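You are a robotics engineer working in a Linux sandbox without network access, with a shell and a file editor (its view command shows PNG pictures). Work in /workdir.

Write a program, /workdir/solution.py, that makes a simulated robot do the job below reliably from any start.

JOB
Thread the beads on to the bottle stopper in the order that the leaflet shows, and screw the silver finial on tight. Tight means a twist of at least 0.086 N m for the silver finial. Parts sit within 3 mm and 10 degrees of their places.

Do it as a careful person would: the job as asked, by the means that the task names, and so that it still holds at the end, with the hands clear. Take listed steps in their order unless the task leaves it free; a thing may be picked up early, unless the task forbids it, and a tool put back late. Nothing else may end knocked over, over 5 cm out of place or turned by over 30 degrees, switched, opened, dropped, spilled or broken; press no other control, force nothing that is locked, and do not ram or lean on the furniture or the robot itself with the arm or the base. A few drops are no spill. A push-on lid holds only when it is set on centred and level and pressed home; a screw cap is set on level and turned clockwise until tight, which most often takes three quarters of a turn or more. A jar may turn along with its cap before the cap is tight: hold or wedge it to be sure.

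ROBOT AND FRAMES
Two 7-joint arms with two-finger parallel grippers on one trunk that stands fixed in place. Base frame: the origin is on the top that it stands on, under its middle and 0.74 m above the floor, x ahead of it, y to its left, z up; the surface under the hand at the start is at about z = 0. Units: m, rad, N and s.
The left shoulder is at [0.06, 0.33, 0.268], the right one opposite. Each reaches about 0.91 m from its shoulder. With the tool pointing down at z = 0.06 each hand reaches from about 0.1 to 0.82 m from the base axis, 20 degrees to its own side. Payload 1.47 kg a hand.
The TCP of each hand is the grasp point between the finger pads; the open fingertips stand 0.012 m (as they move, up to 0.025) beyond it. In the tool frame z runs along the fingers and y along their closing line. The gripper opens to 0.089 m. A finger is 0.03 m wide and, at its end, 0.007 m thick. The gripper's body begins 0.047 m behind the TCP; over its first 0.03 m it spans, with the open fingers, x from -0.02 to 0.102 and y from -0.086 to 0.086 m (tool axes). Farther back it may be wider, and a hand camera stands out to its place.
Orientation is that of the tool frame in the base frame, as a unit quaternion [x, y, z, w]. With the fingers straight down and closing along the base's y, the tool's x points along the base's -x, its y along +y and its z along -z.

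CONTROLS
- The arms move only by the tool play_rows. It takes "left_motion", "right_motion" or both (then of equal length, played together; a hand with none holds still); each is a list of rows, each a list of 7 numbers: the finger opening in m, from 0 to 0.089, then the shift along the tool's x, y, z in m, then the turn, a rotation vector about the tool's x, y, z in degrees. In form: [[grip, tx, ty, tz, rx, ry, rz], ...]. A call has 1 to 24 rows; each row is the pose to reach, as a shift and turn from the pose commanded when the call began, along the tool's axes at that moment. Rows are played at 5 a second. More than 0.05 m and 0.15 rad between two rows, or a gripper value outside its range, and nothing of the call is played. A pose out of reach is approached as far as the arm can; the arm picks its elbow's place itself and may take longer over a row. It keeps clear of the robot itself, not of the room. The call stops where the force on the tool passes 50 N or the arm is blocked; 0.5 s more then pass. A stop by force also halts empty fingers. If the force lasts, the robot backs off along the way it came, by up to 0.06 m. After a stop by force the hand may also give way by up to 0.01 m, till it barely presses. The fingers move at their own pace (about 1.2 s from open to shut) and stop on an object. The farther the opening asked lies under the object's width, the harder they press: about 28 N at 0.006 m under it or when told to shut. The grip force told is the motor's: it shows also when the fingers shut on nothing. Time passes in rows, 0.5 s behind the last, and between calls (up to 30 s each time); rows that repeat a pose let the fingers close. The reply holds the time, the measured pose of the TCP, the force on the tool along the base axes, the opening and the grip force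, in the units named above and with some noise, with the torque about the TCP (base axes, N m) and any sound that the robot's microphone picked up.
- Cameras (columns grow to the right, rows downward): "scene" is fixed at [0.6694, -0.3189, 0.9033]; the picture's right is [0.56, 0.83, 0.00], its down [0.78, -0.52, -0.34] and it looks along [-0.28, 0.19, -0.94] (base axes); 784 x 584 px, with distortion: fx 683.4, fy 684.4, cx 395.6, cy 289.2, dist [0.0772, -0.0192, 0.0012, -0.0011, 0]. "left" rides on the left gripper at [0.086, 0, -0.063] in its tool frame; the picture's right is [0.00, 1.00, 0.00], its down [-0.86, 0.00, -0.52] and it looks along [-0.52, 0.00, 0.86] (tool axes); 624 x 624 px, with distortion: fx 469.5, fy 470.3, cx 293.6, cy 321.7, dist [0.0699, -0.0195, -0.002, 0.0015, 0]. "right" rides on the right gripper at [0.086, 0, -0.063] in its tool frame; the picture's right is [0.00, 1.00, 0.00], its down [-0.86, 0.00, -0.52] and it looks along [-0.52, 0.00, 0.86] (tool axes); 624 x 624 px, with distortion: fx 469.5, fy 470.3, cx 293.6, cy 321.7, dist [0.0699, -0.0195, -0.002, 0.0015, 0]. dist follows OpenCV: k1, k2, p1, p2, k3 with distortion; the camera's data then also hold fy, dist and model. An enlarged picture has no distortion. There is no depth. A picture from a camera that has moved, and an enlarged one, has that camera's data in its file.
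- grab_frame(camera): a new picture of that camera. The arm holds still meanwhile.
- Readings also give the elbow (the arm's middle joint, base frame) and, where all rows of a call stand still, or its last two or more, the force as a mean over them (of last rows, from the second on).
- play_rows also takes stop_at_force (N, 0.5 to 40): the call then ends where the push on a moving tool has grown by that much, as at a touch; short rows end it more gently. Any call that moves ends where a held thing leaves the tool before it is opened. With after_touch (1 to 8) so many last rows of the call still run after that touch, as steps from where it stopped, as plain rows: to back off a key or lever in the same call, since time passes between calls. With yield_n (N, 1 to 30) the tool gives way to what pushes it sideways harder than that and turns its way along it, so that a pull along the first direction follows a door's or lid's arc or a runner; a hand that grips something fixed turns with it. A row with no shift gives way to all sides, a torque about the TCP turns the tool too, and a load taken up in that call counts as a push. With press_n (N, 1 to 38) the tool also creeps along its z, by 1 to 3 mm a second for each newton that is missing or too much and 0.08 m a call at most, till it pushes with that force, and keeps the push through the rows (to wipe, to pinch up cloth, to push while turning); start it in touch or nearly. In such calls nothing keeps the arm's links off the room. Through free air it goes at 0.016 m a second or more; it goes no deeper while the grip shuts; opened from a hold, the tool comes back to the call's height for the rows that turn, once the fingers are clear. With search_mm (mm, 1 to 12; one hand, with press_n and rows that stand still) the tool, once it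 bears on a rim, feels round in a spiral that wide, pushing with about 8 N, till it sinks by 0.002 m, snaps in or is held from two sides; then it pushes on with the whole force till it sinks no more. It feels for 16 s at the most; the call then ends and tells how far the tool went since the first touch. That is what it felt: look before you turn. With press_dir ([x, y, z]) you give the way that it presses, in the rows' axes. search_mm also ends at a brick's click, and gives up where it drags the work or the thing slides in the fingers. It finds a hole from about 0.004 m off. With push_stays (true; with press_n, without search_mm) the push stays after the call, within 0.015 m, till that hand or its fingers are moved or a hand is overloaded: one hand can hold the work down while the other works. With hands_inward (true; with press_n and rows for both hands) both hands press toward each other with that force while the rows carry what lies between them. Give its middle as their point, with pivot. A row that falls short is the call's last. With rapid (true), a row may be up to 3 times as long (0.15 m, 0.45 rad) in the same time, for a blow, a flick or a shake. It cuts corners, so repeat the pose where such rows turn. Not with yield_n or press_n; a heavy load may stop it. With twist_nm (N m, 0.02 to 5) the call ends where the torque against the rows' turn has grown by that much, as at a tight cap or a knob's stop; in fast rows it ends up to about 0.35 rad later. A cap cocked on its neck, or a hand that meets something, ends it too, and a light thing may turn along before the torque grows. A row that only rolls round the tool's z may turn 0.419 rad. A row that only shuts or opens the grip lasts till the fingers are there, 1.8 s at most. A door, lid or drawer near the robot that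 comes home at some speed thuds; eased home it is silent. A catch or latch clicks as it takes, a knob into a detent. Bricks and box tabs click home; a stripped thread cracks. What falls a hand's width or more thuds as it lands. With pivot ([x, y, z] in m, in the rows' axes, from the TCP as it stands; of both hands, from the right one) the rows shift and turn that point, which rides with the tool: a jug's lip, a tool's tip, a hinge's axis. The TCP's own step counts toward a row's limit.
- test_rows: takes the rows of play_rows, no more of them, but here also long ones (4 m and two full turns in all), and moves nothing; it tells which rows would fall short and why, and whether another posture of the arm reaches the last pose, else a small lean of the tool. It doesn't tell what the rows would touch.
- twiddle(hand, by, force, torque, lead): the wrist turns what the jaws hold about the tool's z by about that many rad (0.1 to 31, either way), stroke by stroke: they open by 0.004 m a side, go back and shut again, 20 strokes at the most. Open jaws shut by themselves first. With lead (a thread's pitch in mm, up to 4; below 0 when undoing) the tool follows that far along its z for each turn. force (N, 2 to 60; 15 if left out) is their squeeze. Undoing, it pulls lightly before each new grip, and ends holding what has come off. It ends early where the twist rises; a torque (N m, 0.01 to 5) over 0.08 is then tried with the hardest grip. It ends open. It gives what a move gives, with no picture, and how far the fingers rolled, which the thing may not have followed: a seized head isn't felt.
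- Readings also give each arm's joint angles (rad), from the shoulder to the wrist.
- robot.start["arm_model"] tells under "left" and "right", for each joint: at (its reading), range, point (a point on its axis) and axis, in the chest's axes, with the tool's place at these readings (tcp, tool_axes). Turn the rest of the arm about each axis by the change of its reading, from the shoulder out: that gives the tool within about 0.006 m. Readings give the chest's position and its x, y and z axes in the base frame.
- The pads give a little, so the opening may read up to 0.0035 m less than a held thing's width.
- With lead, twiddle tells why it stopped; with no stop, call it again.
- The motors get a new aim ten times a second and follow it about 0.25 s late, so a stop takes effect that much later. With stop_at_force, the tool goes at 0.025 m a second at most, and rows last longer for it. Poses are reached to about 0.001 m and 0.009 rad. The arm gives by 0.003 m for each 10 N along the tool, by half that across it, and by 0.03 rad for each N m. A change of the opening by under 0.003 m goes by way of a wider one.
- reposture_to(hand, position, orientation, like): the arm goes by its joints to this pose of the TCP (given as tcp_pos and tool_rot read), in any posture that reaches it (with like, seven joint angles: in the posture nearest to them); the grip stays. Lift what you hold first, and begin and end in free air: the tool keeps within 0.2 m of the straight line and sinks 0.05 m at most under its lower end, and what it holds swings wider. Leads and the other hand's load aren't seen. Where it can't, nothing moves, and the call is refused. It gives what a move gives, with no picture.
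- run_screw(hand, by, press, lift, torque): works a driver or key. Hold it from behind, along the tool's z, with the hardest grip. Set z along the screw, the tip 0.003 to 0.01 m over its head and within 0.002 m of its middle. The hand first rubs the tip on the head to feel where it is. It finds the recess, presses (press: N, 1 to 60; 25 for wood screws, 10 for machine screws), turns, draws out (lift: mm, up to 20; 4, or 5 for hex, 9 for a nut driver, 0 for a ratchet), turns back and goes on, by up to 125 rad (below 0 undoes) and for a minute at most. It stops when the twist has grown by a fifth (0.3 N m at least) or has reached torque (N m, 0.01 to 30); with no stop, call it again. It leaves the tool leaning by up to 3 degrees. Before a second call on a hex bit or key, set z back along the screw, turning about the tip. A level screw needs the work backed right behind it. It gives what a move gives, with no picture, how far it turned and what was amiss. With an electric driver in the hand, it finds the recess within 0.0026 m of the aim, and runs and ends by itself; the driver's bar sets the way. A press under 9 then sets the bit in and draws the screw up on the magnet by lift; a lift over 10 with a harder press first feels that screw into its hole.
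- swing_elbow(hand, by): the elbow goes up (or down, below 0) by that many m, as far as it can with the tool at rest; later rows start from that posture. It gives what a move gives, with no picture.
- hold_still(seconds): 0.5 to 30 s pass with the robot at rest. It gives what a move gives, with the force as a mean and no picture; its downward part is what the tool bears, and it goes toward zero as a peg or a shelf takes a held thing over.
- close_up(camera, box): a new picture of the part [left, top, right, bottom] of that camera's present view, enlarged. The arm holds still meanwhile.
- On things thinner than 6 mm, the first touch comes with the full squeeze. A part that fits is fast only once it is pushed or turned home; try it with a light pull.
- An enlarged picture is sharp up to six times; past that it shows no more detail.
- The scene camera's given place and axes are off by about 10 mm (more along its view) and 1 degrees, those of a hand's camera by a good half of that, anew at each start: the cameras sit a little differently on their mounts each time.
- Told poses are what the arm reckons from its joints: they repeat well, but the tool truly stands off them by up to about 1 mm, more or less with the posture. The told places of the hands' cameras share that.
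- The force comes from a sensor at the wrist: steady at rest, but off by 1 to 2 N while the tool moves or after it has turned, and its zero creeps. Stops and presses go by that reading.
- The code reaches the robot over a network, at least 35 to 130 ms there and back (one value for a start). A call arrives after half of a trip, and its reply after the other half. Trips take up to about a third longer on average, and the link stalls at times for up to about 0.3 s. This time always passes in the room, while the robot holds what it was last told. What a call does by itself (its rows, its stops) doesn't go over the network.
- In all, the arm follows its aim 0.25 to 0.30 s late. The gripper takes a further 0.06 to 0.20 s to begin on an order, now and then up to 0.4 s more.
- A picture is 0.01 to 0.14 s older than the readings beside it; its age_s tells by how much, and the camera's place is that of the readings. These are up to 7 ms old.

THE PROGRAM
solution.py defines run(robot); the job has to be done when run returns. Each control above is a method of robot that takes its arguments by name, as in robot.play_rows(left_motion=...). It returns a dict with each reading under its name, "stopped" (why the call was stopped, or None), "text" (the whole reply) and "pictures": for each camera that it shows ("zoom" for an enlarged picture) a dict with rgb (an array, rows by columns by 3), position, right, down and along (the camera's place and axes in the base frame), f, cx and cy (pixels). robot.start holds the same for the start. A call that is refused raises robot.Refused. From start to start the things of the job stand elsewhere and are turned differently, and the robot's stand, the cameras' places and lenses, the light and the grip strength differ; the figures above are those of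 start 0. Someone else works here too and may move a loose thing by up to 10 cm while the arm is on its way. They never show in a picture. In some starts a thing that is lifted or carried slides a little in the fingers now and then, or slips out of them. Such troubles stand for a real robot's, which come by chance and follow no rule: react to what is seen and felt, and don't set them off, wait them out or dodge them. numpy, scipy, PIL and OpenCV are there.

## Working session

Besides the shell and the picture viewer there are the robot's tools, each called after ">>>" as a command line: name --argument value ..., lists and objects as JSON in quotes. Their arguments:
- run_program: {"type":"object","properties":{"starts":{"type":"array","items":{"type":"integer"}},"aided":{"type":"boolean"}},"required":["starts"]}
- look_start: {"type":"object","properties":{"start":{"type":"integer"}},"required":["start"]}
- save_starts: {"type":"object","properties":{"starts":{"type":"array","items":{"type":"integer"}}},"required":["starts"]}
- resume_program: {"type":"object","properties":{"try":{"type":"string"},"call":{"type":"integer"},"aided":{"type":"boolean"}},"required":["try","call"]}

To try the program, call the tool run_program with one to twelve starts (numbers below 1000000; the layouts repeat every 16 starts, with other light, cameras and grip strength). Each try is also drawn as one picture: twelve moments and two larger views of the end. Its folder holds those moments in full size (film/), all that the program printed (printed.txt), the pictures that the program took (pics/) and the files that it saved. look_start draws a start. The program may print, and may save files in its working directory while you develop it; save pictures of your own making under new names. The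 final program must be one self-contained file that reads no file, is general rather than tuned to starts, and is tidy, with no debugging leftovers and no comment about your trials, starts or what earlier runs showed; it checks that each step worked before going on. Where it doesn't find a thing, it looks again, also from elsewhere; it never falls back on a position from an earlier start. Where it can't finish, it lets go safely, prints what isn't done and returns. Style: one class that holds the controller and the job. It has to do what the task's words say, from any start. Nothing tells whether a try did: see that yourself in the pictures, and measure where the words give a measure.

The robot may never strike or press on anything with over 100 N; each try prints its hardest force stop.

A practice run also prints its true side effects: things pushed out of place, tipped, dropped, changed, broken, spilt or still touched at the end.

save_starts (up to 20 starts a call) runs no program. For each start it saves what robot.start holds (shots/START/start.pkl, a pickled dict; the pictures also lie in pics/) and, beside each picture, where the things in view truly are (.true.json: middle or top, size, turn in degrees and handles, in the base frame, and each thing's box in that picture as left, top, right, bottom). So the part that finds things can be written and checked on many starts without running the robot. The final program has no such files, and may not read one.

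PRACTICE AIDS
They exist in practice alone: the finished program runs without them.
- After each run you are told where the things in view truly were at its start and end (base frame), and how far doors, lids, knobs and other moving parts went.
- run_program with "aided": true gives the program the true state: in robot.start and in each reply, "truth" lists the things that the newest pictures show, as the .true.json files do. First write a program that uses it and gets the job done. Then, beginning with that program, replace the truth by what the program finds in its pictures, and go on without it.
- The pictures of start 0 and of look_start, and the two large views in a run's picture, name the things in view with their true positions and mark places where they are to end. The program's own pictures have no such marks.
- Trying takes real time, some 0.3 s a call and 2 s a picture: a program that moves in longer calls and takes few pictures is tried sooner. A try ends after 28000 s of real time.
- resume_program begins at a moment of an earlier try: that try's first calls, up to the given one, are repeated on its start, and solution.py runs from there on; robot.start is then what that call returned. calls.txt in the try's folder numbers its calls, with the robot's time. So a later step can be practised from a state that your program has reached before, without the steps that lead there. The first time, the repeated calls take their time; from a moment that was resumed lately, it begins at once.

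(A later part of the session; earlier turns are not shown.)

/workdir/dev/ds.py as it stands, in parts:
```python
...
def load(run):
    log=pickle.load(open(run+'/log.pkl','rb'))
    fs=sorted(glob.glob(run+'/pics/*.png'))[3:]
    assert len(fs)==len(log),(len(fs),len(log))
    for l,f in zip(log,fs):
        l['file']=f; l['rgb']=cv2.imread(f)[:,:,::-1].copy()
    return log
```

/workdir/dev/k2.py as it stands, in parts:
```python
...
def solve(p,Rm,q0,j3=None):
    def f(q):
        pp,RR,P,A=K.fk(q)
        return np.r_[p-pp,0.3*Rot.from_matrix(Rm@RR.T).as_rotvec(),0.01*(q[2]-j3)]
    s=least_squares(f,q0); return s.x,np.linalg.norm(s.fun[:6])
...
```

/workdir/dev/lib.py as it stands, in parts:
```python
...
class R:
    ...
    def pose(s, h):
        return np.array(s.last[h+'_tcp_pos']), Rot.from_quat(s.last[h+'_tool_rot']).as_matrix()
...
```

View /workdir/pics/m1.png

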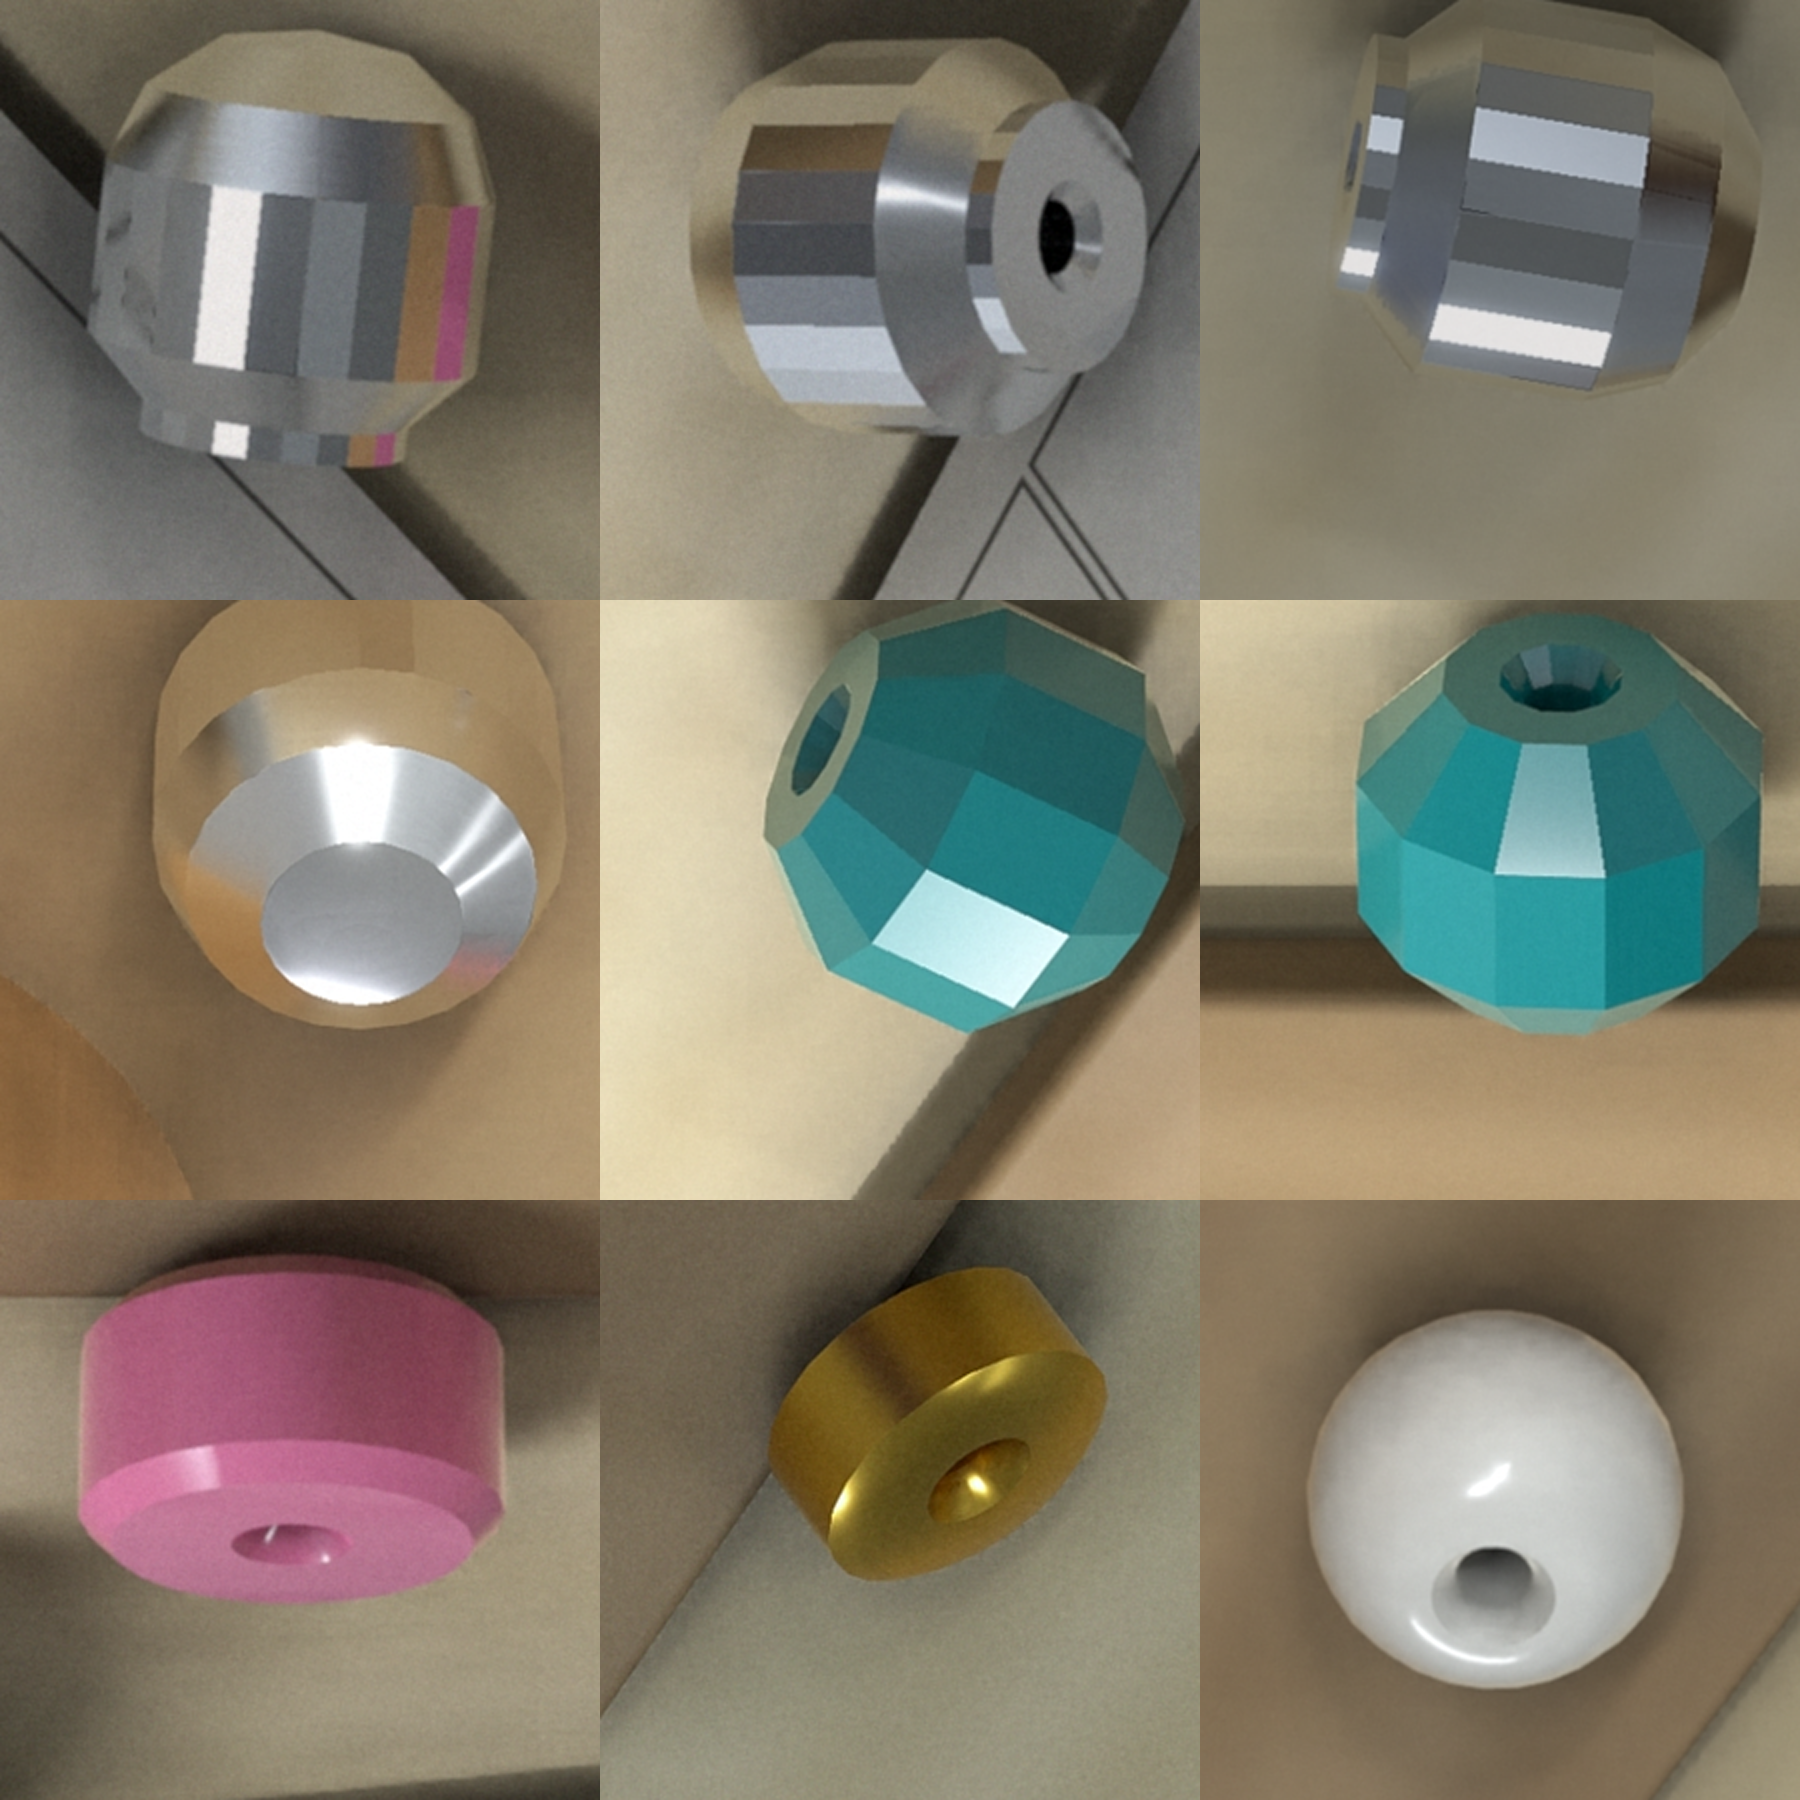

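```bash
mkdir -p /workdir/src && cd /workdir && cat > src/a_head.py <<'EOF'
"""Threads beads on to a bottle stopper in the leaflet's order and screws the finial on tight."""
from types import SimpleNamespace as Record

import cv2
import numpy as np
from scipy.optimize import least_squares
from scipy.spatial.transform import Rotation

MM = 0.001
UP = np.array([0.0, 0.0, 1.0])
DOWN = np.diag([-1.0, 1.0, -1.0])


# ---------------------------------------------------------------- geometry

def unit(v):
    return v / np.maximum(np.linalg.norm(v, axis=-1, keepdims=True), 1e-12)


def turn(vector):
    return Rotation.from_rotvec(vector).as_matrix()


def turn_of(matrix):
    return Rotation.from_matrix(matrix).as_rotvec()


def about(axis, degrees):
    return turn(np.eye(3)['xyz'.index(axis)] * np.radians(degrees))


def tool(yaw, pitch=0.0):
    """Tool axes: fingers down, camera on the robot's side at yaw 0; pitch raises the camera."""
    return about('z', yaw) @ DOWN @ about('y', pitch)


def between(a, b):
    """The least turn that takes direction a to direction b."""
    axis = np.cross(a, b)
    if np.linalg.norm(axis) < 1e-9:
        axis = np.cross(a, [0.8, 0.6, 0.0])
    return turn(unit(axis) * np.arccos(np.clip(a @ b, -1, 1)))


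def angle(a, b):
    return np.degrees(np.arccos(np.clip(a @ b, -1, 1)))


def grid(*spans):
    """All points of a box about the origin; each span is (half width, step)."""
    ticks = [step * np.arange(-round(half / step), round(half / step) + 1) for half, step in spans]
    return np.stack(np.meshgrid(*ticks, indexing='ij'), -1).reshape(-1, len(spans))


def attitudes(max_tilt):
    """Axes of a turned part, about 10 degrees apart, leaning by up to max_tilt."""
    return [about('z', azimuth) @ about('y', tilt) for tilt in range(0, max_tilt + 1, 10)
            for azimuth in np.linspace(0, 360, max(1, round(36 * np.sin(np.radians(tilt)))), endpoint=False)]
EOF
cat > src/b_shapes.py <<'EOF'


# ---------------------------------------------------------------- shapes

def lathe(profile, sides=36, smooth=False, pace=1.5):
    """Edge model of a turned shape from its (radius, height) profile in mm, bottom to top."""
    radius, height = np.array(profile, float).T * MM
    phase = np.arange(sides) * 2 * np.pi / sides
    corner = np.stack([np.outer(radius, np.cos(phase)), np.outer(radius, np.sin(phase)),
                       np.outer(height, np.ones(sides))], -1)
    beside = np.roll(corner, -1, axis=1)
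    face = unit(np.cross(beside[1:] - corner[:-1], corner[1:] - beside[:-1]))
    last = len(profile) - 2
    edges = [(corner[k], beside[k], face[k - 1], face[k], not smooth or k in (1, last)) for k in range(1, last + 1)]
    edges += [(corner[k], corner[k + 1], np.roll(face[k], 1, axis=0), face[k], sides <= 12)
              for k in range(last + 1) if height[k + 1] != height[k]]
    rows = []
    for a, b, one, other, crease in edges:
        count = int(np.ceil(np.linalg.norm(b[0] - a[0]) / (pace * MM)))
        rows += [np.column_stack([a + (b - a) * (i + 0.5) / count, (b - a) / count, one, other, np.full(sides, crease)])
                 for i in range(count)]
    rows = np.vstack(rows)
    return Record(point=rows[:, :3], step=rows[:, 3:6], one=rows[:, 6:9], other=rows[:, 9:12], crease=rows[:, 12] > 0,
                  radii=radius, heights=height, radius=radius.max(), height=np.ptp(height), sides=sides)


def bead(upper_half, **options):
    return lathe([(r, -z) for r, z in upper_half[::-1]] + upper_half, **options)


SPACER = bead([(10.45, 5.0), (3.75, 5.0), (0, 5.0)])
DRUM = bead([(13.4, 5.8), (11.6, 7.6), (3.75, 7.6), (0, 7.6)])
FACETED = bead([(13.0, 4.6), (7.2, 11.0), (3.75, 11.0), (0, 11.0)], sides=12)
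PEARL = bead([(11.5 * np.cos(a), 11.1 * np.sin(a)) for a in np.linspace(0.1, 1.24, 7)] + [(0, 10.5)], smooth=True)
FINIAL = lathe([(0, -13.2), (3.5, -13.2), (8.5, -13.2), (8.5, -10.9), (12.4, -6.2), (12.4, 5.0), (10.0, 10.0),
                (5.5, 13.2), (0, 13.2)])
ROD_TIP = lathe([(2.0, -14), (2.0, -8.0), (2.0, -1.8), (1.0, 0), (0, 0)], sides=16, pace=0.8)
EOF
cat > src/c_vision.py <<'EOF'


# ---------------------------------------------------------------- cameras and edge fitting

def make_view(picture, mount_error):
    """A picture as an ideal pinhole view, its camera's told place corrected by mount_error."""
    rgb = np.ascontiguousarray(picture['rgb'])
    f, centre = picture['f'], np.array([picture['cx'], picture['cy']])
    if 'dist' in picture:
        real = np.array([[f, 0, centre[0]], [0, picture['fy'], centre[1]], [0, 0, 1]])
        ideal = np.array([[f, 0, centre[0]], [0, f, centre[1]], [0, 0, 1]])
        maps = cv2.initUndistortRectifyMap(real, np.array(picture['dist']), None, ideal, rgb.shape[1::-1], cv2.CV_32FC1)
        image = cv2.remap(rgb, *maps, cv2.INTER_LINEAR, borderMode=cv2.BORDER_REPLICATE).astype(np.float32)
    else:
        image = cv2.resize(rgb.astype(np.float32), None, fx=0.5, fy=0.5, interpolation=cv2.INTER_AREA)
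        f, centre = f / 2, (centre - 0.5) / 2
    told = Rotation.from_matrix(np.array([picture['right'], picture['down'], picture['along']]).T).as_matrix()
    view = Record(image=image, f=f, centre=centre, told=(np.array(picture['position']), told))
    log = np.log(image + 12)
    view.tensors = []
    for sigma in (0.7, 2.2):
        soft = cv2.GaussianBlur(log, (0, 0), sigma)
        gx, gy = cv2.Sobel(soft, -1, 1, 0, scale=1 / 8), cv2.Sobel(soft, -1, 0, 1, scale=1 / 8)
        view.tensors.append(np.dstack([(gx * gx).sum(2), (gx * gy).sum(2), (gy * gy).sum(2)]))
    view.grain = 0.003 + np.sqrt(np.median(view.tensors[0][..., 0] + view.tensors[0][..., 2]))
    return remount(view, mount_error)


def remount(view, mount_error):
    position, axes = view.told
    view.position, view.axes = position + axes @ mount_error[:3], axes @ turn(mount_error[3:])
    return view


def project(view, points):
    local = (points - view.position) @ view.axes
    return view.centre + view.f * local[..., :2] / np.maximum(local[..., 2:], 1e-3)


def on_level(view, pixels, z):
    """Where the rays through these pixels meet the level z."""
    flat = (pixels - view.centre) / view.f
    rays = np.concatenate([flat, np.ones_like(flat[..., :1])], -1) @ view.axes.T
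    return view.position + rays * (z - view.position[2]) / np.minimum(rays[..., 2:], -1e-3)


def sample(image, pixels):
    """Image values at an (n, m, 2) array of pixels; zero outside the picture."""
    return cv2.remap(image, pixels.astype(np.float32), None, cv2.INTER_LINEAR)


def sharpness(tensors, normal):
    """Strength of sharp edges across this normal; soft shadows and crossing edges count for nothing."""
    x, y = normal[..., 0], normal[..., 1]
    fine, coarse = (np.maximum(t[..., 0] * x * x + 2 * t[..., 1] * x * y + t[..., 2] * y * y, 0) for t in tensors)
    lengthwise = np.maximum(tensors[0][..., 0] + tensors[0][..., 2] - fine, 0)
    return np.maximum(np.sqrt(fine) - np.sqrt(coarse) - 0.7 * np.sqrt(lengthwise), 0)


def outline(view, shape, centre, axes):
    """The shape's visible edges: points in space, their pixels, normals in the picture and lengths."""
    sight = (view.position - centre) @ axes - shape.point
    one, other = (np.einsum('ij,ij->i', sight, face) > 0 for face in (shape.one, shape.other))
    seen = np.flatnonzero((one != other) | (one & other & shape.crease))
    point, sight = shape.point[seen], sight[seen]
    reach = (shape.heights - point[:, 2:]) / (sight[:, 2:] + 1e-12)
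    crossing = np.hypot(point[:, :1] + reach * sight[:, :1], point[:, 1:2] + reach * sight[:, 1:2])
    seen = seen[~((reach > 1e-4) & (crossing < 0.95 * shape.radii)).any(1)]
    points = centre + shape.point[seen] @ axes.T
    pixels = project(view, points)
    step = project(view, points + shape.step[seen] @ axes.T) - pixels
    return points, pixels, unit(step[:, ::-1] * [1, -1]), np.linalg.norm(step, axis=1)


def scan(views, shape, centre, candidates, offsets):
    """Coarse search: for each candidate attitude its score and the best place among the offsets."""
    shrink, bins = 3, 12
    totals = np.zeros((len(candidates), len(offsets)), np.float32)
    for view in views:
        shifts = np.rint((project(view, centre + offsets) - project(view, centre)) / shrink).astype(int)
        low, size = shifts.min(0), np.ptp(shifts, axis=0) + 1
        maps = []
        for phase in np.arange(bins) * np.pi / bins:
            edge = sharpness(view.tensors, np.array([np.cos(phase), np.sin(phase)], np.float32))
            edge = cv2.dilate(edge / (edge + view.grain), np.ones((shrink, shrink)))[::shrink, ::shrink]
            maps.append(cv2.GaussianBlur(edge, (0, 0), 0.7))
        pad = size.max()
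        maps = np.pad(np.array(maps), ((0, 0), (pad, pad), (pad, pad)))
        windows = np.lib.stride_tricks.sliding_window_view(maps, size[::-1], axis=(1, 2))
        for total, axes in zip(totals, candidates):
            _, pixels, normals, lengths = outline(view, shape, centre, axes)
            x, y = np.clip(np.rint(pixels / shrink).astype(int) + low + pad, 0, np.array(windows.shape[2:0:-1]) - 1).T
            phase = np.rint(np.arctan2(normals[:, 1], normals[:, 0]) * bins / np.pi).astype(int) % bins
            score = np.tensordot((lengths / lengths.sum()).astype(np.float32), windows[phase, y, x], 1)
            total += score[shifts[:, 1] - low[1], shifts[:, 0] - low[0]]
    return totals.max(1) / len(views), centre + offsets[totals.argmax(1)]


def nearest_edges(view, pixels, normals, width):
    """For each model edge the offset in pixels to the likeliest picture edge, and a weight from 0 to 1."""
    ticks = np.arange(-np.ceil(2 * width) - 1, np.ceil(2 * width) + 2)
    line = pixels[:, None] + ticks[:, None] * normals[:, None]
    edge = sharpness([sample(t, line) for t in view.tensors], normals[:, None])
    before, here, after = edge[:, :-2], edge[:, 1:-1], edge[:, 2:]
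    offset = ticks[1:-1] + np.clip((after - before) / np.maximum(4 * here - 2 * before - 2 * after, 1e-9), -0.5, 0.5)
    weight = (here >= before) * (here >= after) * here / (here + view.grain) * np.exp(-0.5 * (offset / width) ** 2)
    best = np.arange(len(pixels)), weight.argmax(1)
    return offset[best], weight[best]


def refine(views, shape, centre, axes, prior=None):
    """Fits the shape's edges to the views; prior is (centre, axis, 6 x 6 inverse spread)."""
    slack = np.zeros((len(views), 2))
    for width in (4, 4, 3, 3, 2, 2, 1.5, 1.5, 1, 1, 1):
        size = 6 + slack.size
        normal_matrix, pull, scores = np.diag([1e3] * 3 + [1.0] * 3 + [0.0] * slack.size), np.zeros(size), []
        for i, view in enumerate(views):
            points, pixels, normals, lengths = outline(view, shape, centre, axes)
            scale = view.f / ((centre - view.position) @ view.axes[:, 2])
            offset, weight = nearest_edges(view, pixels + slack[i] * scale, normals, width)
            scores.append(weight @ lengths / lengths.sum())
            depthwise = -np.einsum('ij,ij->i', normals, pixels - view.centre) / view.f
            across = np.column_stack([normals, depthwise]) @ view.axes.T
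            own = slice(6 + 2 * i, 8 + 2 * i)
            jacobian = np.zeros((len(points), size))
            jacobian[:, :3], jacobian[:, 3:6], jacobian[:, own] = across, np.cross(points - centre, across), normals
            weighted = jacobian.T * weight * lengths / lengths.sum() / (0.01 * MM * width) ** 2
            normal_matrix += weighted @ jacobian
            pull += weighted @ (offset / scale)
            stiffness = (0.4 * MM if len(views) > 1 else 0.001 * MM) ** -2
            normal_matrix[own, own] += stiffness * np.eye(2)
            pull[own] -= stiffness * slack[i]
        if prior is not None:
            information = prior[2].T @ prior[2]
            normal_matrix[:6, :6] += information
            pull[:6] += information @ np.r_[prior[0] - centre, np.cross(axes[:, 2], prior[1])]
        step = np.linalg.solve(normal_matrix, pull)
        if shape.sides > 12:
            step[3:6] -= axes[:, 2] * (step[3:6] @ axes[:, 2])
        centre, axes, slack = centre + step[:3], turn(step[3:6]) @ axes, slack + step[6:].reshape(-1, 2)
    return Record(centre=centre, axes=axes, axis=axes[:, 2], score=np.mean(scores), scores=scores, slack=slack)


def fit(views, shape, centre, candidates, offsets, prior=None, tries=6):
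    """The pose of the shape that explains the views best."""
    if shape.sides <= 12:
        candidates = [axes @ about('z', spin) for axes in candidates for spin in (0, 10, 20)]
    scores, centres = scan(views, shape, centre, candidates, offsets)
    chosen = []
    for i in np.argsort(-scores):
        if len(chosen) < tries and all(angle(candidates[i][:, 2], candidates[j][:, 2]) > 15 for j in chosen):
            chosen.append(i)
    return max((refine(views, shape, centres[i], candidates[i], prior) for i in chosen), key=lambda pose: pose.score)
EOF
cat > dev/mk.sh <<'EOF'
#!/bin/bash
cd /workdir; cat src/*.py > dev/sol.py
EOF
chmod +x dev/mk.sh; dev/mk.sh
cat > dev/t1.py <<'EOF'
import sys,time; sys.path.insert(0,'dev')
from sol import *; from ds import load
np.set_printoptions(precision=2,suppress=True,linewidth=150)
def draw(v,shape,p,sl=(0,0),k=2):
    im=cv2.resize(v.image,None,fx=k,fy=k,interpolation=cv2.INTER_CUBIC).clip(0,255).astype(np.uint8)[:,:,::-1].copy()
    _,px,_,_=outline(v,shape,p.centre,p.axes); sc=v.f/((p.centre-v.position)@v.axes[:,2])
    for q in (px+np.array(sl)*sc+0.5)*k-0.5: cv2.circle(im,tuple(np.rint(q*16).astype(int)),14,(0,255,0),-1,cv2.LINE_AA,4)
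    return im
def crop(v,shape,p,sl=(0,0),half=16,size=300):
    im=draw(v,shape,p,sl); c=(project(v,p.centre)+0.5)*2; sc=2*v.f/((p.centre-v.position)@v.axes[:,2])
    w=int(half*MM*sc); return cv2.resize(cv2.getRectSubPix(im,(2*w,2*w),tuple(c)),(size,size),interpolation=cv2.INTER_AREA)
def sheet(ims,cols,f):
    ims=list(ims)
    while len(ims)%cols: ims.append(ims[0]*0)
    cv2.imwrite(f,np.vstack([np.hstack(ims[i:i+cols]) for i in range(0,len(ims),cols)]))
if __name__=='__main__':
  ims=[]
  for s in (100,103,97,111):
    L=load('runs/013_start%d'%s)
    for l in L:
        if l['tag']!='rod': continue
        v=make_view(l,np.zeros(6)); c=np.array(l['T']['bottle']['centre']); c[2]=0.158
        t=time.time()
        p=fit([v],ROD_TIP,c,[np.eye(3)],grid((0.015,0.0005),(0.015,0.0005),(0,1)),prior=(c,UP,np.diag([10,10,1e4,300,300,0])))
        print(s,l['cam'],(p.centre-c)*1000,'%.2f'%p.score,'%.4f'%v.grain,'%.2f'%(time.time()-t))
        ims.append(crop(v,ROD_TIP,p,half=9,size=170))
  sheet(ims,11,'pics/m1.png')
EOF
python dev/t1.py | awk 'NR%3==0'
```

```text
100 right [-2.74  3.99 -0.04] 0.47 0.0089 0.02
100 right [ 2.35  1.76 -0.  ] 0.33 0.0096 0.01
100 left [ 1.87 -0.26 -0.01] 0.55 0.0121 0.01
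100 left [-1.2   2.07 -0.02] 0.43 0.0134 0.01
100 left [-1.26 -0.37 -0.  ] 0.55 0.0116 0.02
103 right [ 2.76  1.54 -0.04] 0.56 0.0059 0.01
103 right [ 5.63  4.16 -0.01] 0.29 0.0108 0.01
103 right [ 0.92  4.04 -0.01] 0.45 0.0092 0.01
103 left [ 3.88  1.47 -0.04] 0.44 0.0105 0.01
103 left [-4.57 -4.14 -0.01] 0.49 0.0087 0.01
97 right [3.33 2.21 0.01] 0.56 0.0124 0.01
97 right [ 1.95 -5.82  0.02] 0.38 0.0121 0.01
97 right [-6.39  0.69  0.02] 0.44 0.0125 0.01
97 left [ 5.22 -4.85 -0.01] 0.45 0.0072 0.01
97 left [ 1.59 -5.92  0.03] 0.51 0.0106 0.01
97 left [ -3.59 -12.17  -0.  ] 0.48 0.0080 0.01
111 right [-2.79 -2.6  -0.  ] 0.56 0.0129 0.01
111 right [4.64 5.96 0.01] 0.36 0.0151 0.01
111 left [ 1.78  0.54 -0.02] 0.50 0.0138 0.01
111 left [-13.64   5.06  -0.  ] 0.17 0.0141 0.01
111 left [ 4.2   1.33 -0.03] 0.47 0.0131 0.01
```

View /workdir/pics/m1.png

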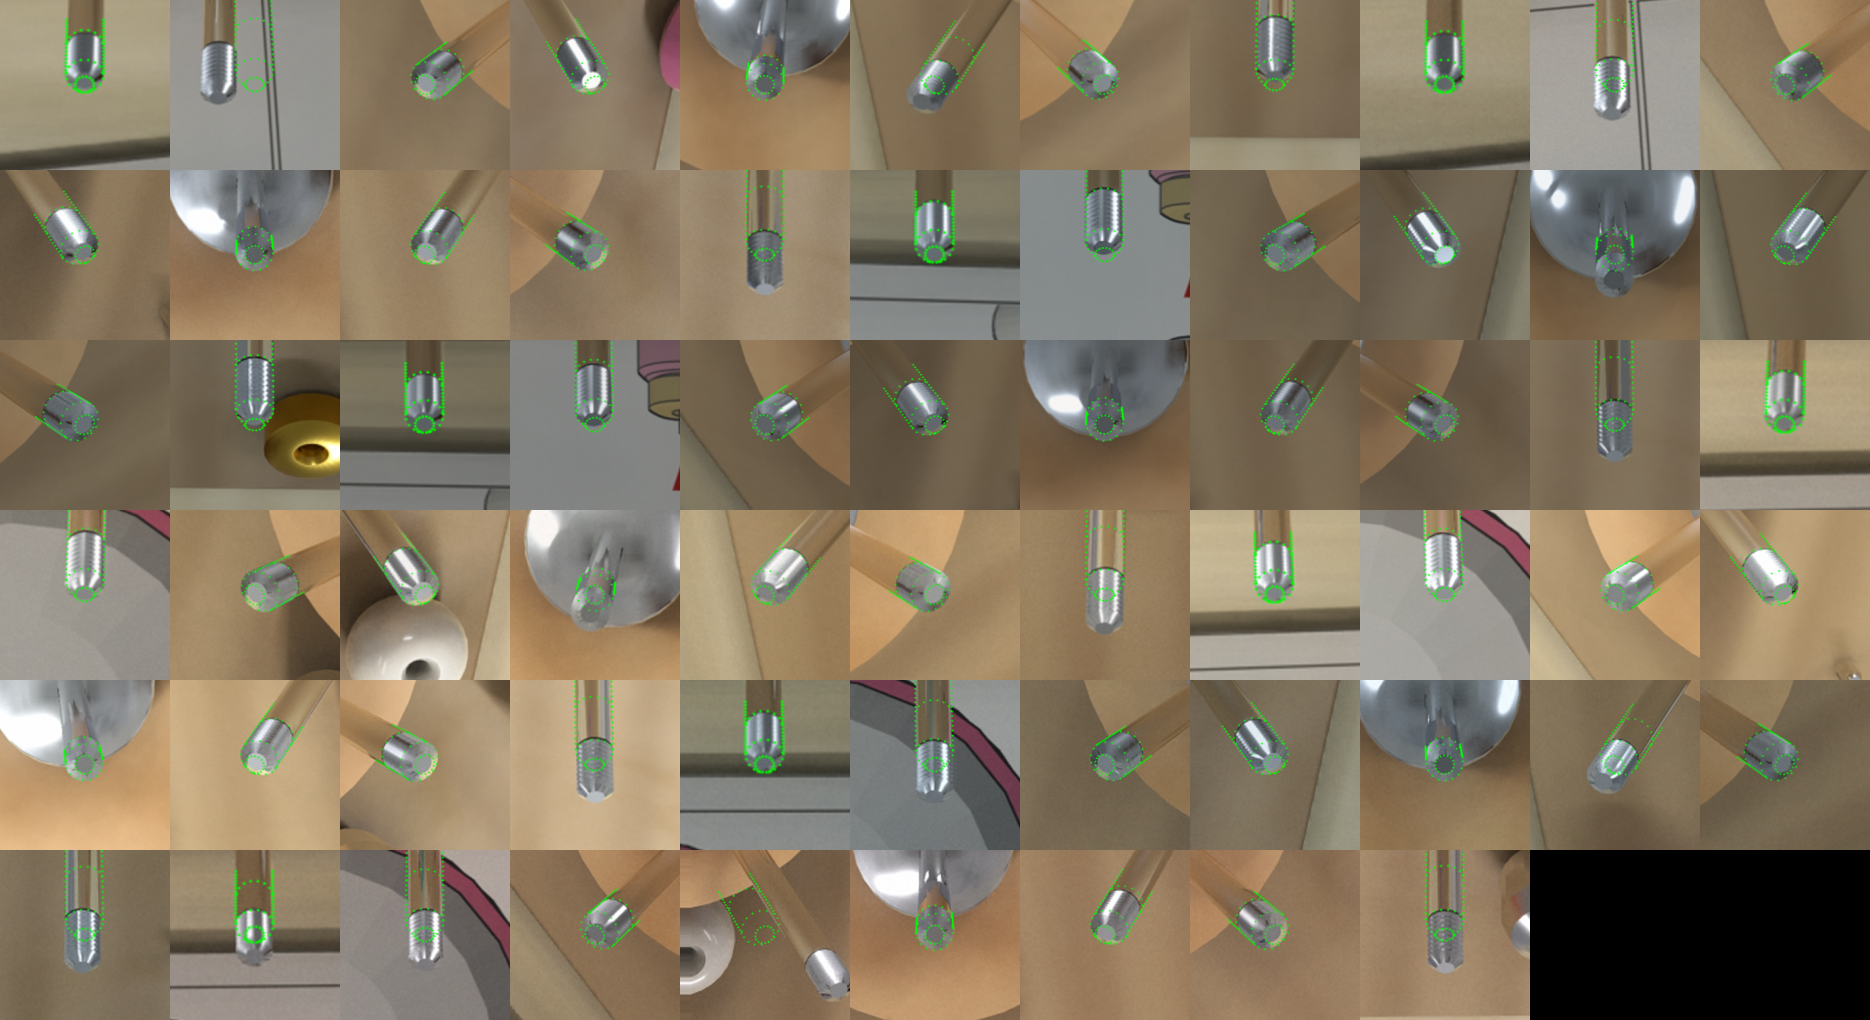

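```bash
cd /workdir && sed -i 's/    shrink, bins = 3, 12/    shrink, bins = (3 if shape.radius > 5 * MM else 1), 12/' src/c_vision.py && sed -i 's/^ROD_TIP = .*/ROD_TIP = lathe([(2.0, -10), (2.0, -8.0), (2.0, -1.8), (1.0, 0), (0, 0)], sides=24, pace=0.5)/' src/b_shapes.py && dev/mk.sh && sed -i 's/grid((0.015,0.0005),(0.015,0.0005),(0,1))/grid((0.018,0.0002),(0.018,0.0002),(0,1))/' dev/t1.py && python dev/t1.py | awk '{printf "%s ", $(NF-2)}'
```

```text
0.49 0.55 0.47 0.33 0.52 0.38 0.48 0.49 0.48 0.50 0.52 0.36 0.56 0.53 0.54 0.51 0.57 0.53 0.55 0.40 0.48 0.51 0.49 0.37 0.54 0.37 0.42 0.35 0.54 0.48 0.47 0.36 0.54 0.50 0.45 0.48 0.41 0.38 0.43 0.34 0.59 0.51 0.53 0.46 0.51 0.59 0.55 0.47 0.52 0.44 0.53 0.42 0.57 0.40 0.48 0.40 0.44 0.38 0.36 0.25 0.44 0.43 0.43 0.37 
```

View /workdir/pics/m1.png

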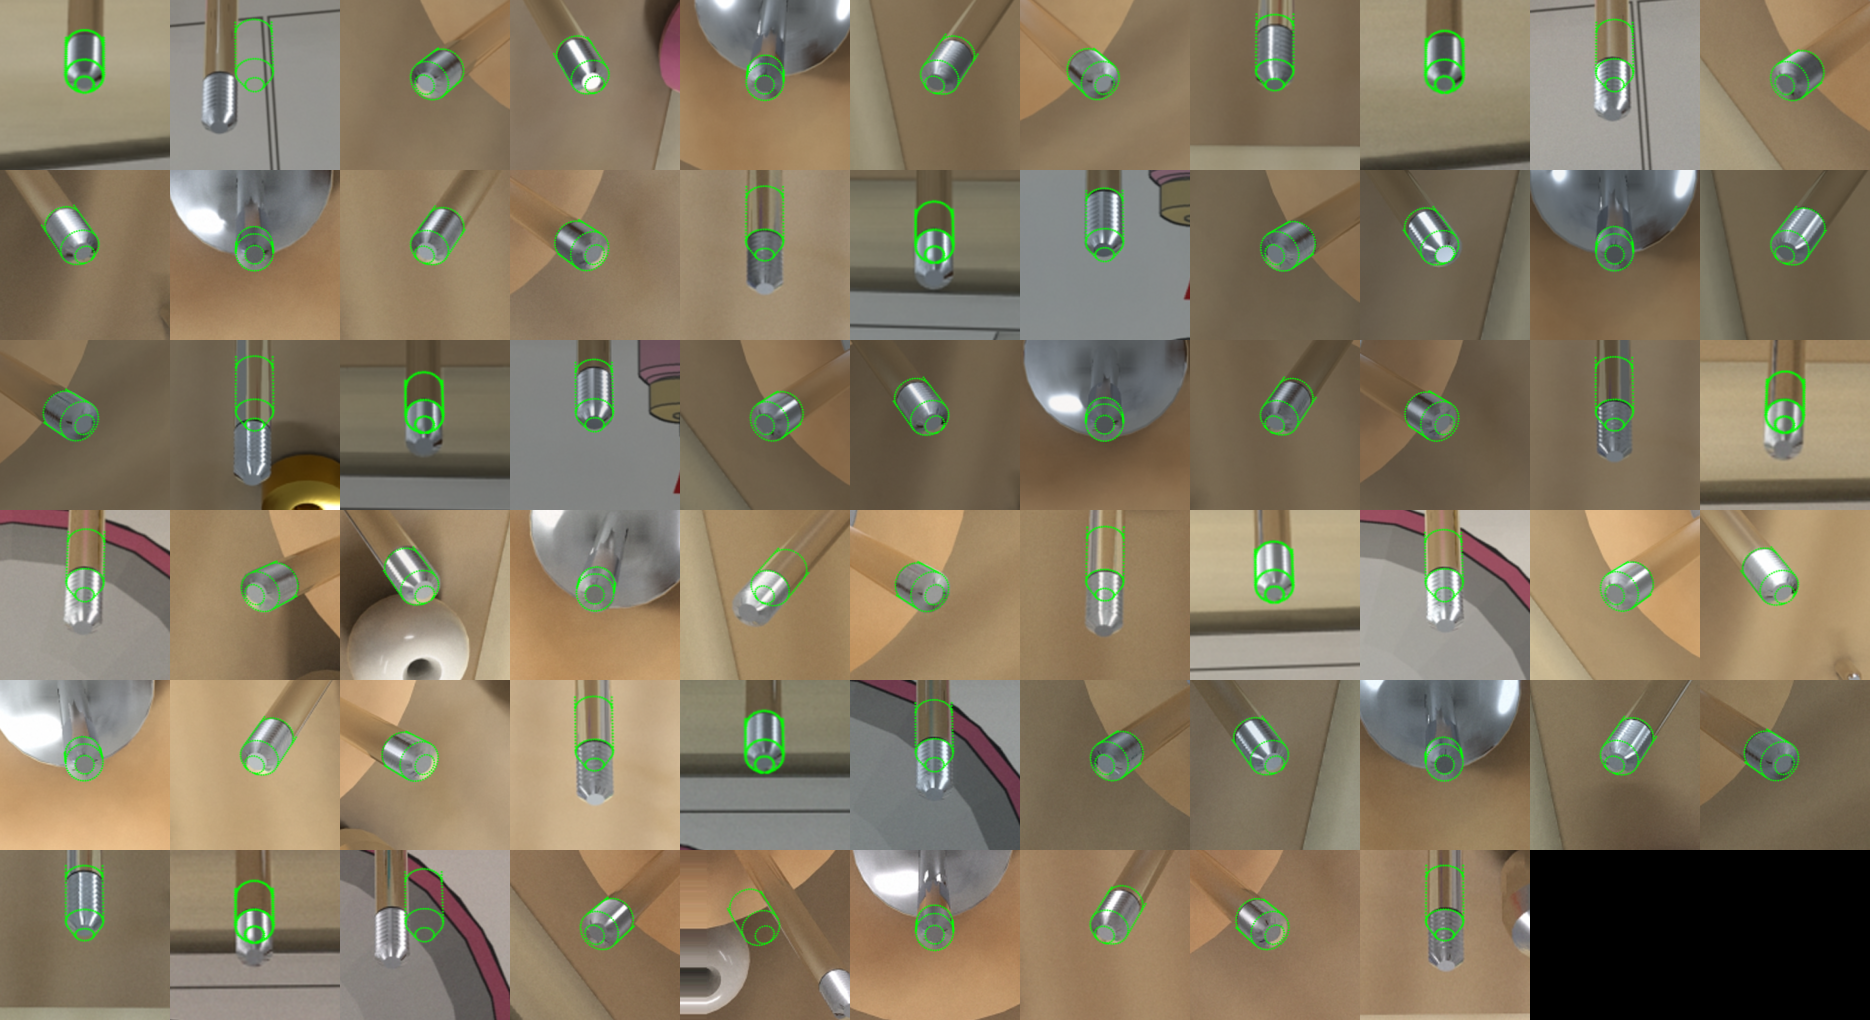

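```bash
cd /workdir && python -c "
import cv2,numpy as np
a=[cv2.resize(cv2.imread('runs/013_start%s_zoom.png'%f)[y:y+150,x:x+150],(600,600),interpolation=cv2.INTER_CUBIC) for f,x,y in (('100/pics/032',215,200),('100/pics/018',210,170),('100/pics/076',250,140))]
import glob
print(glob.glob('runs/010_start3/pics/*.png'), glob.glob('runs/004_start0/pics/*.png'))
b=[cv2.resize(cv2.imread('runs/013_start%s_zoom.png'%f),(600,600)) for f in ('100/pics/025','100/pics/020','100/pics/083')]
cv2.imwrite('pics/m1.png',np.vstack([np.hstack(a),np.hstack(b)]))
"; ls runs/007_start3/*.pkl runs/010_start3/*.pkl
```

```text
['runs/010_start3/pics/215_left.png', 'runs/010_start3/pics/187_left.png', 'runs/010_start3/pics/206_right.png', 'runs/010_start3/pics/201_right.png', 'runs/010_start3/pics/191_zoom.png', 'runs/010_start3/pics/207_left.png', 'runs/010_start3/pics/210_right.png', 'runs/010_start3/pics/196_left.png', 'runs/010_start3/pics/214_right.png', 'runs/010_start3/pics/190_right.png', 'runs/010_start3/pics/202_left.png', 'runs/010_start3/pics/197_scene.png', 'runs/010_start3/pics/211_left.png', 'runs/010_start3/pics/203_scene.png', 'runs/010_start3/pics/194_right.png'] ['runs/004_start0/pics/000_scene.png', 'runs/004_start0/pics/005_zoom.png', 'runs/004_start0/pics/000_left.png', 'runs/004_start0/pics/008_left.png', 'runs/004_start0/pics/027_scene.png', 'runs/004_start0/pics/015_left.png', 'runs/004_start0/pics/012_zoom.png', 'runs/004_start0/pics/004_left.png', 'runs/004_start0/pics/011_left.png', 'runs/004_start0/pics/009_zoom.png', 'runs/004_start0/pics/000_right.png', 'runs/004_start0/pics/020_zoom.png', 'runs/004_start0/pics/016_zoom.png', 'runs/004_start0/pics/019_left.png', 'runs/004_start0/pics/028_zoom.png', 'runs/004_start0/pics/003_left.png', 'runs/004_start0/pics/026_zoom.png',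 'runs/004_start0/pics/025_right.png']
runs/007_start3/held0.pkl
runs/007_start3/held1.pkl
runs/007_start3/held2.pkl
runs/007_start3/held3.pkl
runs/007_start3/held4.pkl
runs/007_start3/held5.pkl
runs/007_start3/pre0.pkl
runs/007_start3/pre1.pkl
runs/007_start3/pre2.pkl
runs/007_start3/pre3.pkl
runs/007_start3/pre4.pkl
runs/007_start3/pre5.pkl
runs/007_start3/zheld0.pkl
runs/007_start3/zheld1.pkl
runs/007_start3/zheld2.pkl
runs/007_start3/zheld3.pkl
runs/007_start3/zheld4.pkl
runs/007_start3/zheld5.pkl
runs/007_start3/zon0.pkl
runs/007_start3/zon1.pkl
runs/007_start3/zon2.pkl
runs/007_start3/zon3.pkl
runs/007_start3/zon4.pkl
runs/007_start3/zon5.pkl
runs/010_start3/sc0.pkl
runs/010_start3/sc1.pkl
runs/010_start3/side0.pkl
runs/010_start3/zside0.pkl
```

View /workdir/pics/m1.png

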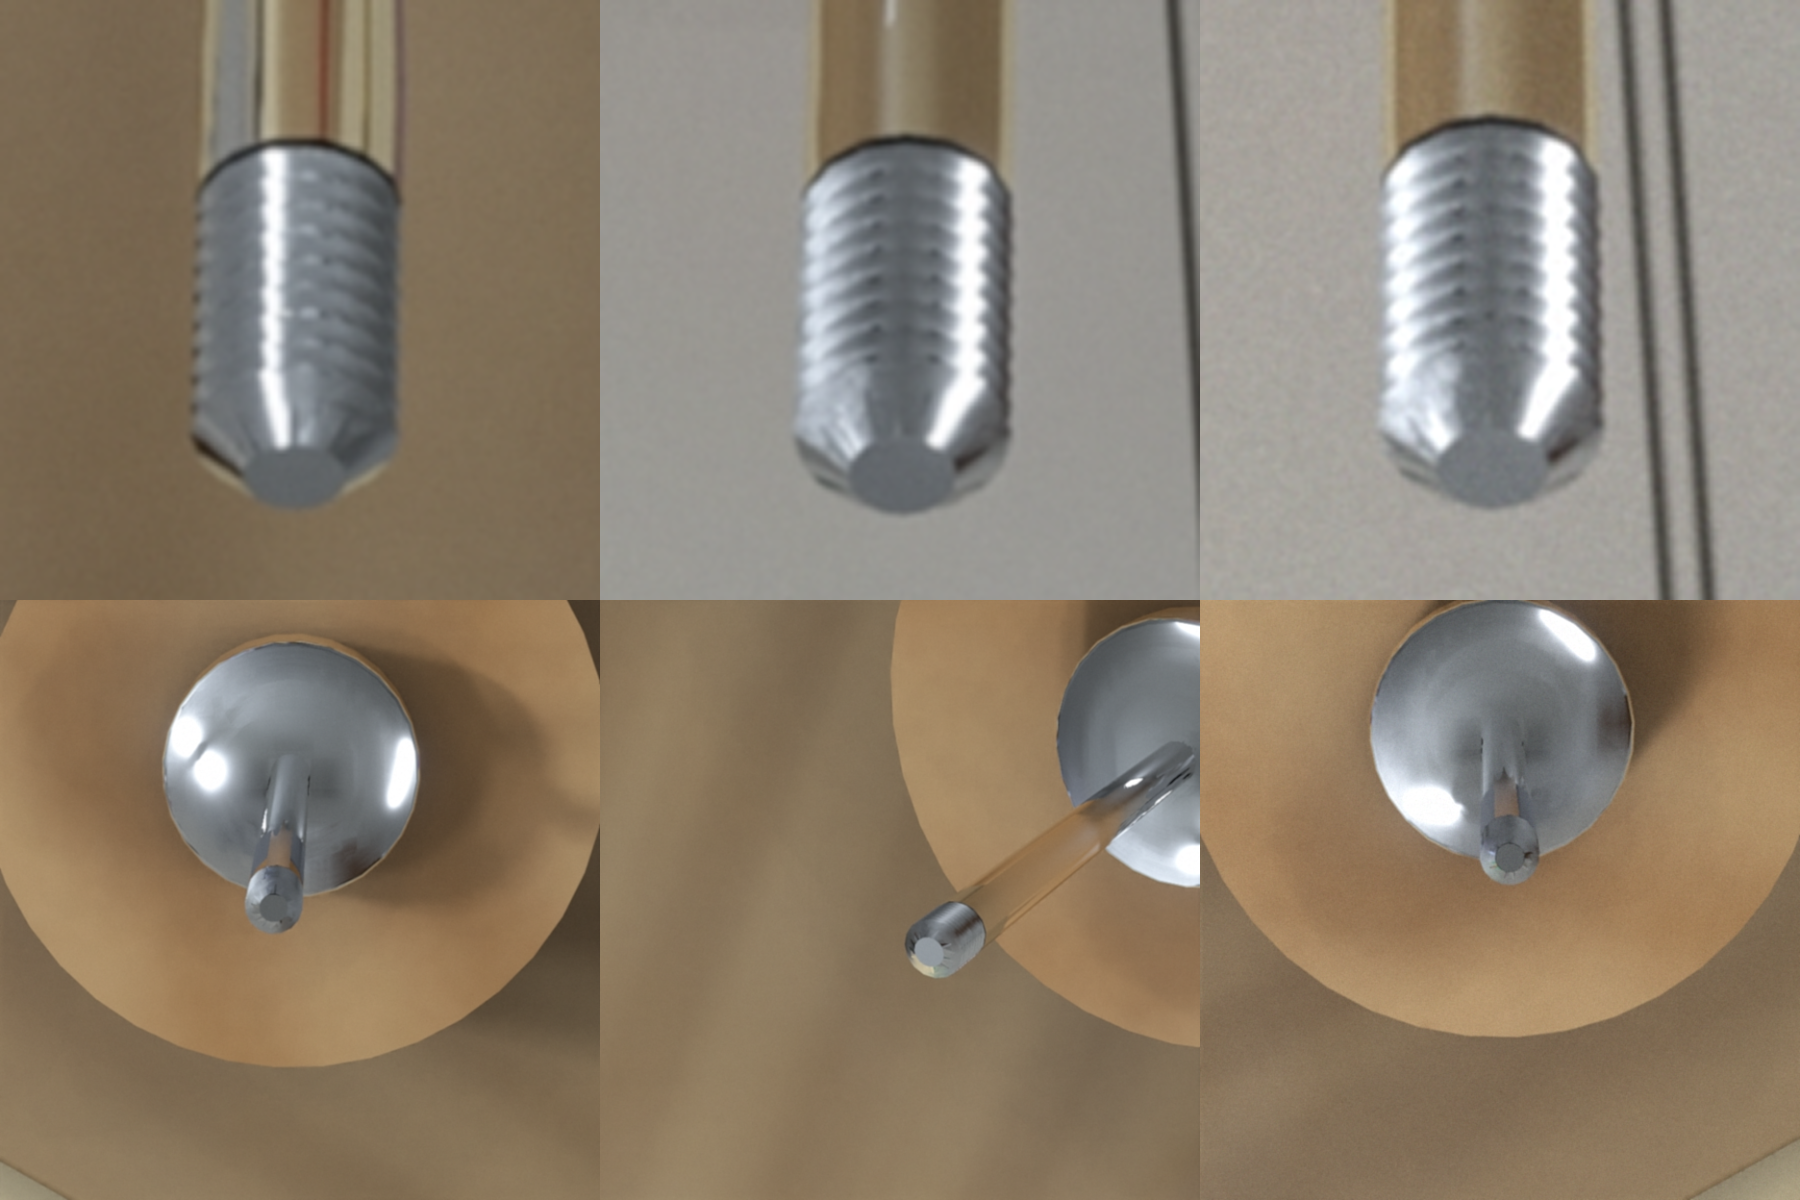

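```bash
cd /workdir && sed -i 's/^ROD_TIP = .*/ROD_TIP = lathe([(2.0, -8.0), (2.0, -7.0), (2.0, -1.2), (1.0, 0), (0, 0)], sides=24, smooth=True, pace=0.5)/' src/b_shapes.py && dev/mk.sh && cat > dev/t2.py <<'EOF'
from t1 import *
import pickle
def adjust(obs,marks0,zs):
    def res(x):
        out=[x[:3]/0.005,x[3:6]/0.008]; M=x[6:].reshape(-1,3); out.append((M[:,2]-zs)/0.0005)
        for v,k,px in obs:
            remount(v,x[:6]); d=(M[k]-v.position)@v.axes[:,2]
            out.append((project(v,M[k])-px)*d/v.f/0.0004)
        return np.concatenate(out)
    s=least_squares(res,np.r_[np.zeros(6),np.ravel(marks0)],x_scale=0.001,loss='cauchy',f_scale=3)
    return s.x,s.fun[6+len(zs):].reshape(-1,2)*0.4
if __name__=='__main__':
  ims=[];cal={}
  for s in (100,103,97,111):
    L=load('runs/013_start%d'%s)
    for h in('right','left'):
      obs=[]
      for l in L:
        if l['tag']!='rod' or l['cam']!=h: continue
        v=make_view(l,np.zeros(6)); c=np.array(l['T']['bottle']['centre']); c[2]=0.158
        p=fit([v],ROD_TIP,c,[np.eye(3)],grid((0.022,0.0002),(0.022,0.0002),(0,1)),prior=(c,UP,np.diag([10,10,1e4,300,300,0])))
        ims.append(crop(v,ROD_TIP,p,half=9,size=120)); obs.append((v,0,project(v,p.centre)))
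      x,r=adjust(obs,[c],[0.158]); cal[s,h]=x[:6]
      print(s,h,'t',x[:3]*1000,'r',np.degrees(x[3:6]),'tip',(x[6:]-c)*1000,'res',np.linalg.norm(r,axis=1))
  sheet(ims,16,'pics/m1.png'); pickle.dump(cal,open('dev/cal.pkl','wb'))
EOF
cd /workdir && PYTHONPATH=dev python dev/t2.py
```

```text
Traceback (most recent call last):
  File "/workdir/dev/t2.py", line 1, in <module>
    from t1 import *
  File "/workdir/dev/t1.py", line 2, in <module>
    from sol import *; from ds import load
    ^^^^^^^^^^^^^^^^^
  File "/workdir/dev/sol.py", line 4, in <module>
    import cv2
ModuleNotFoundError: No module named 'cv2'
```

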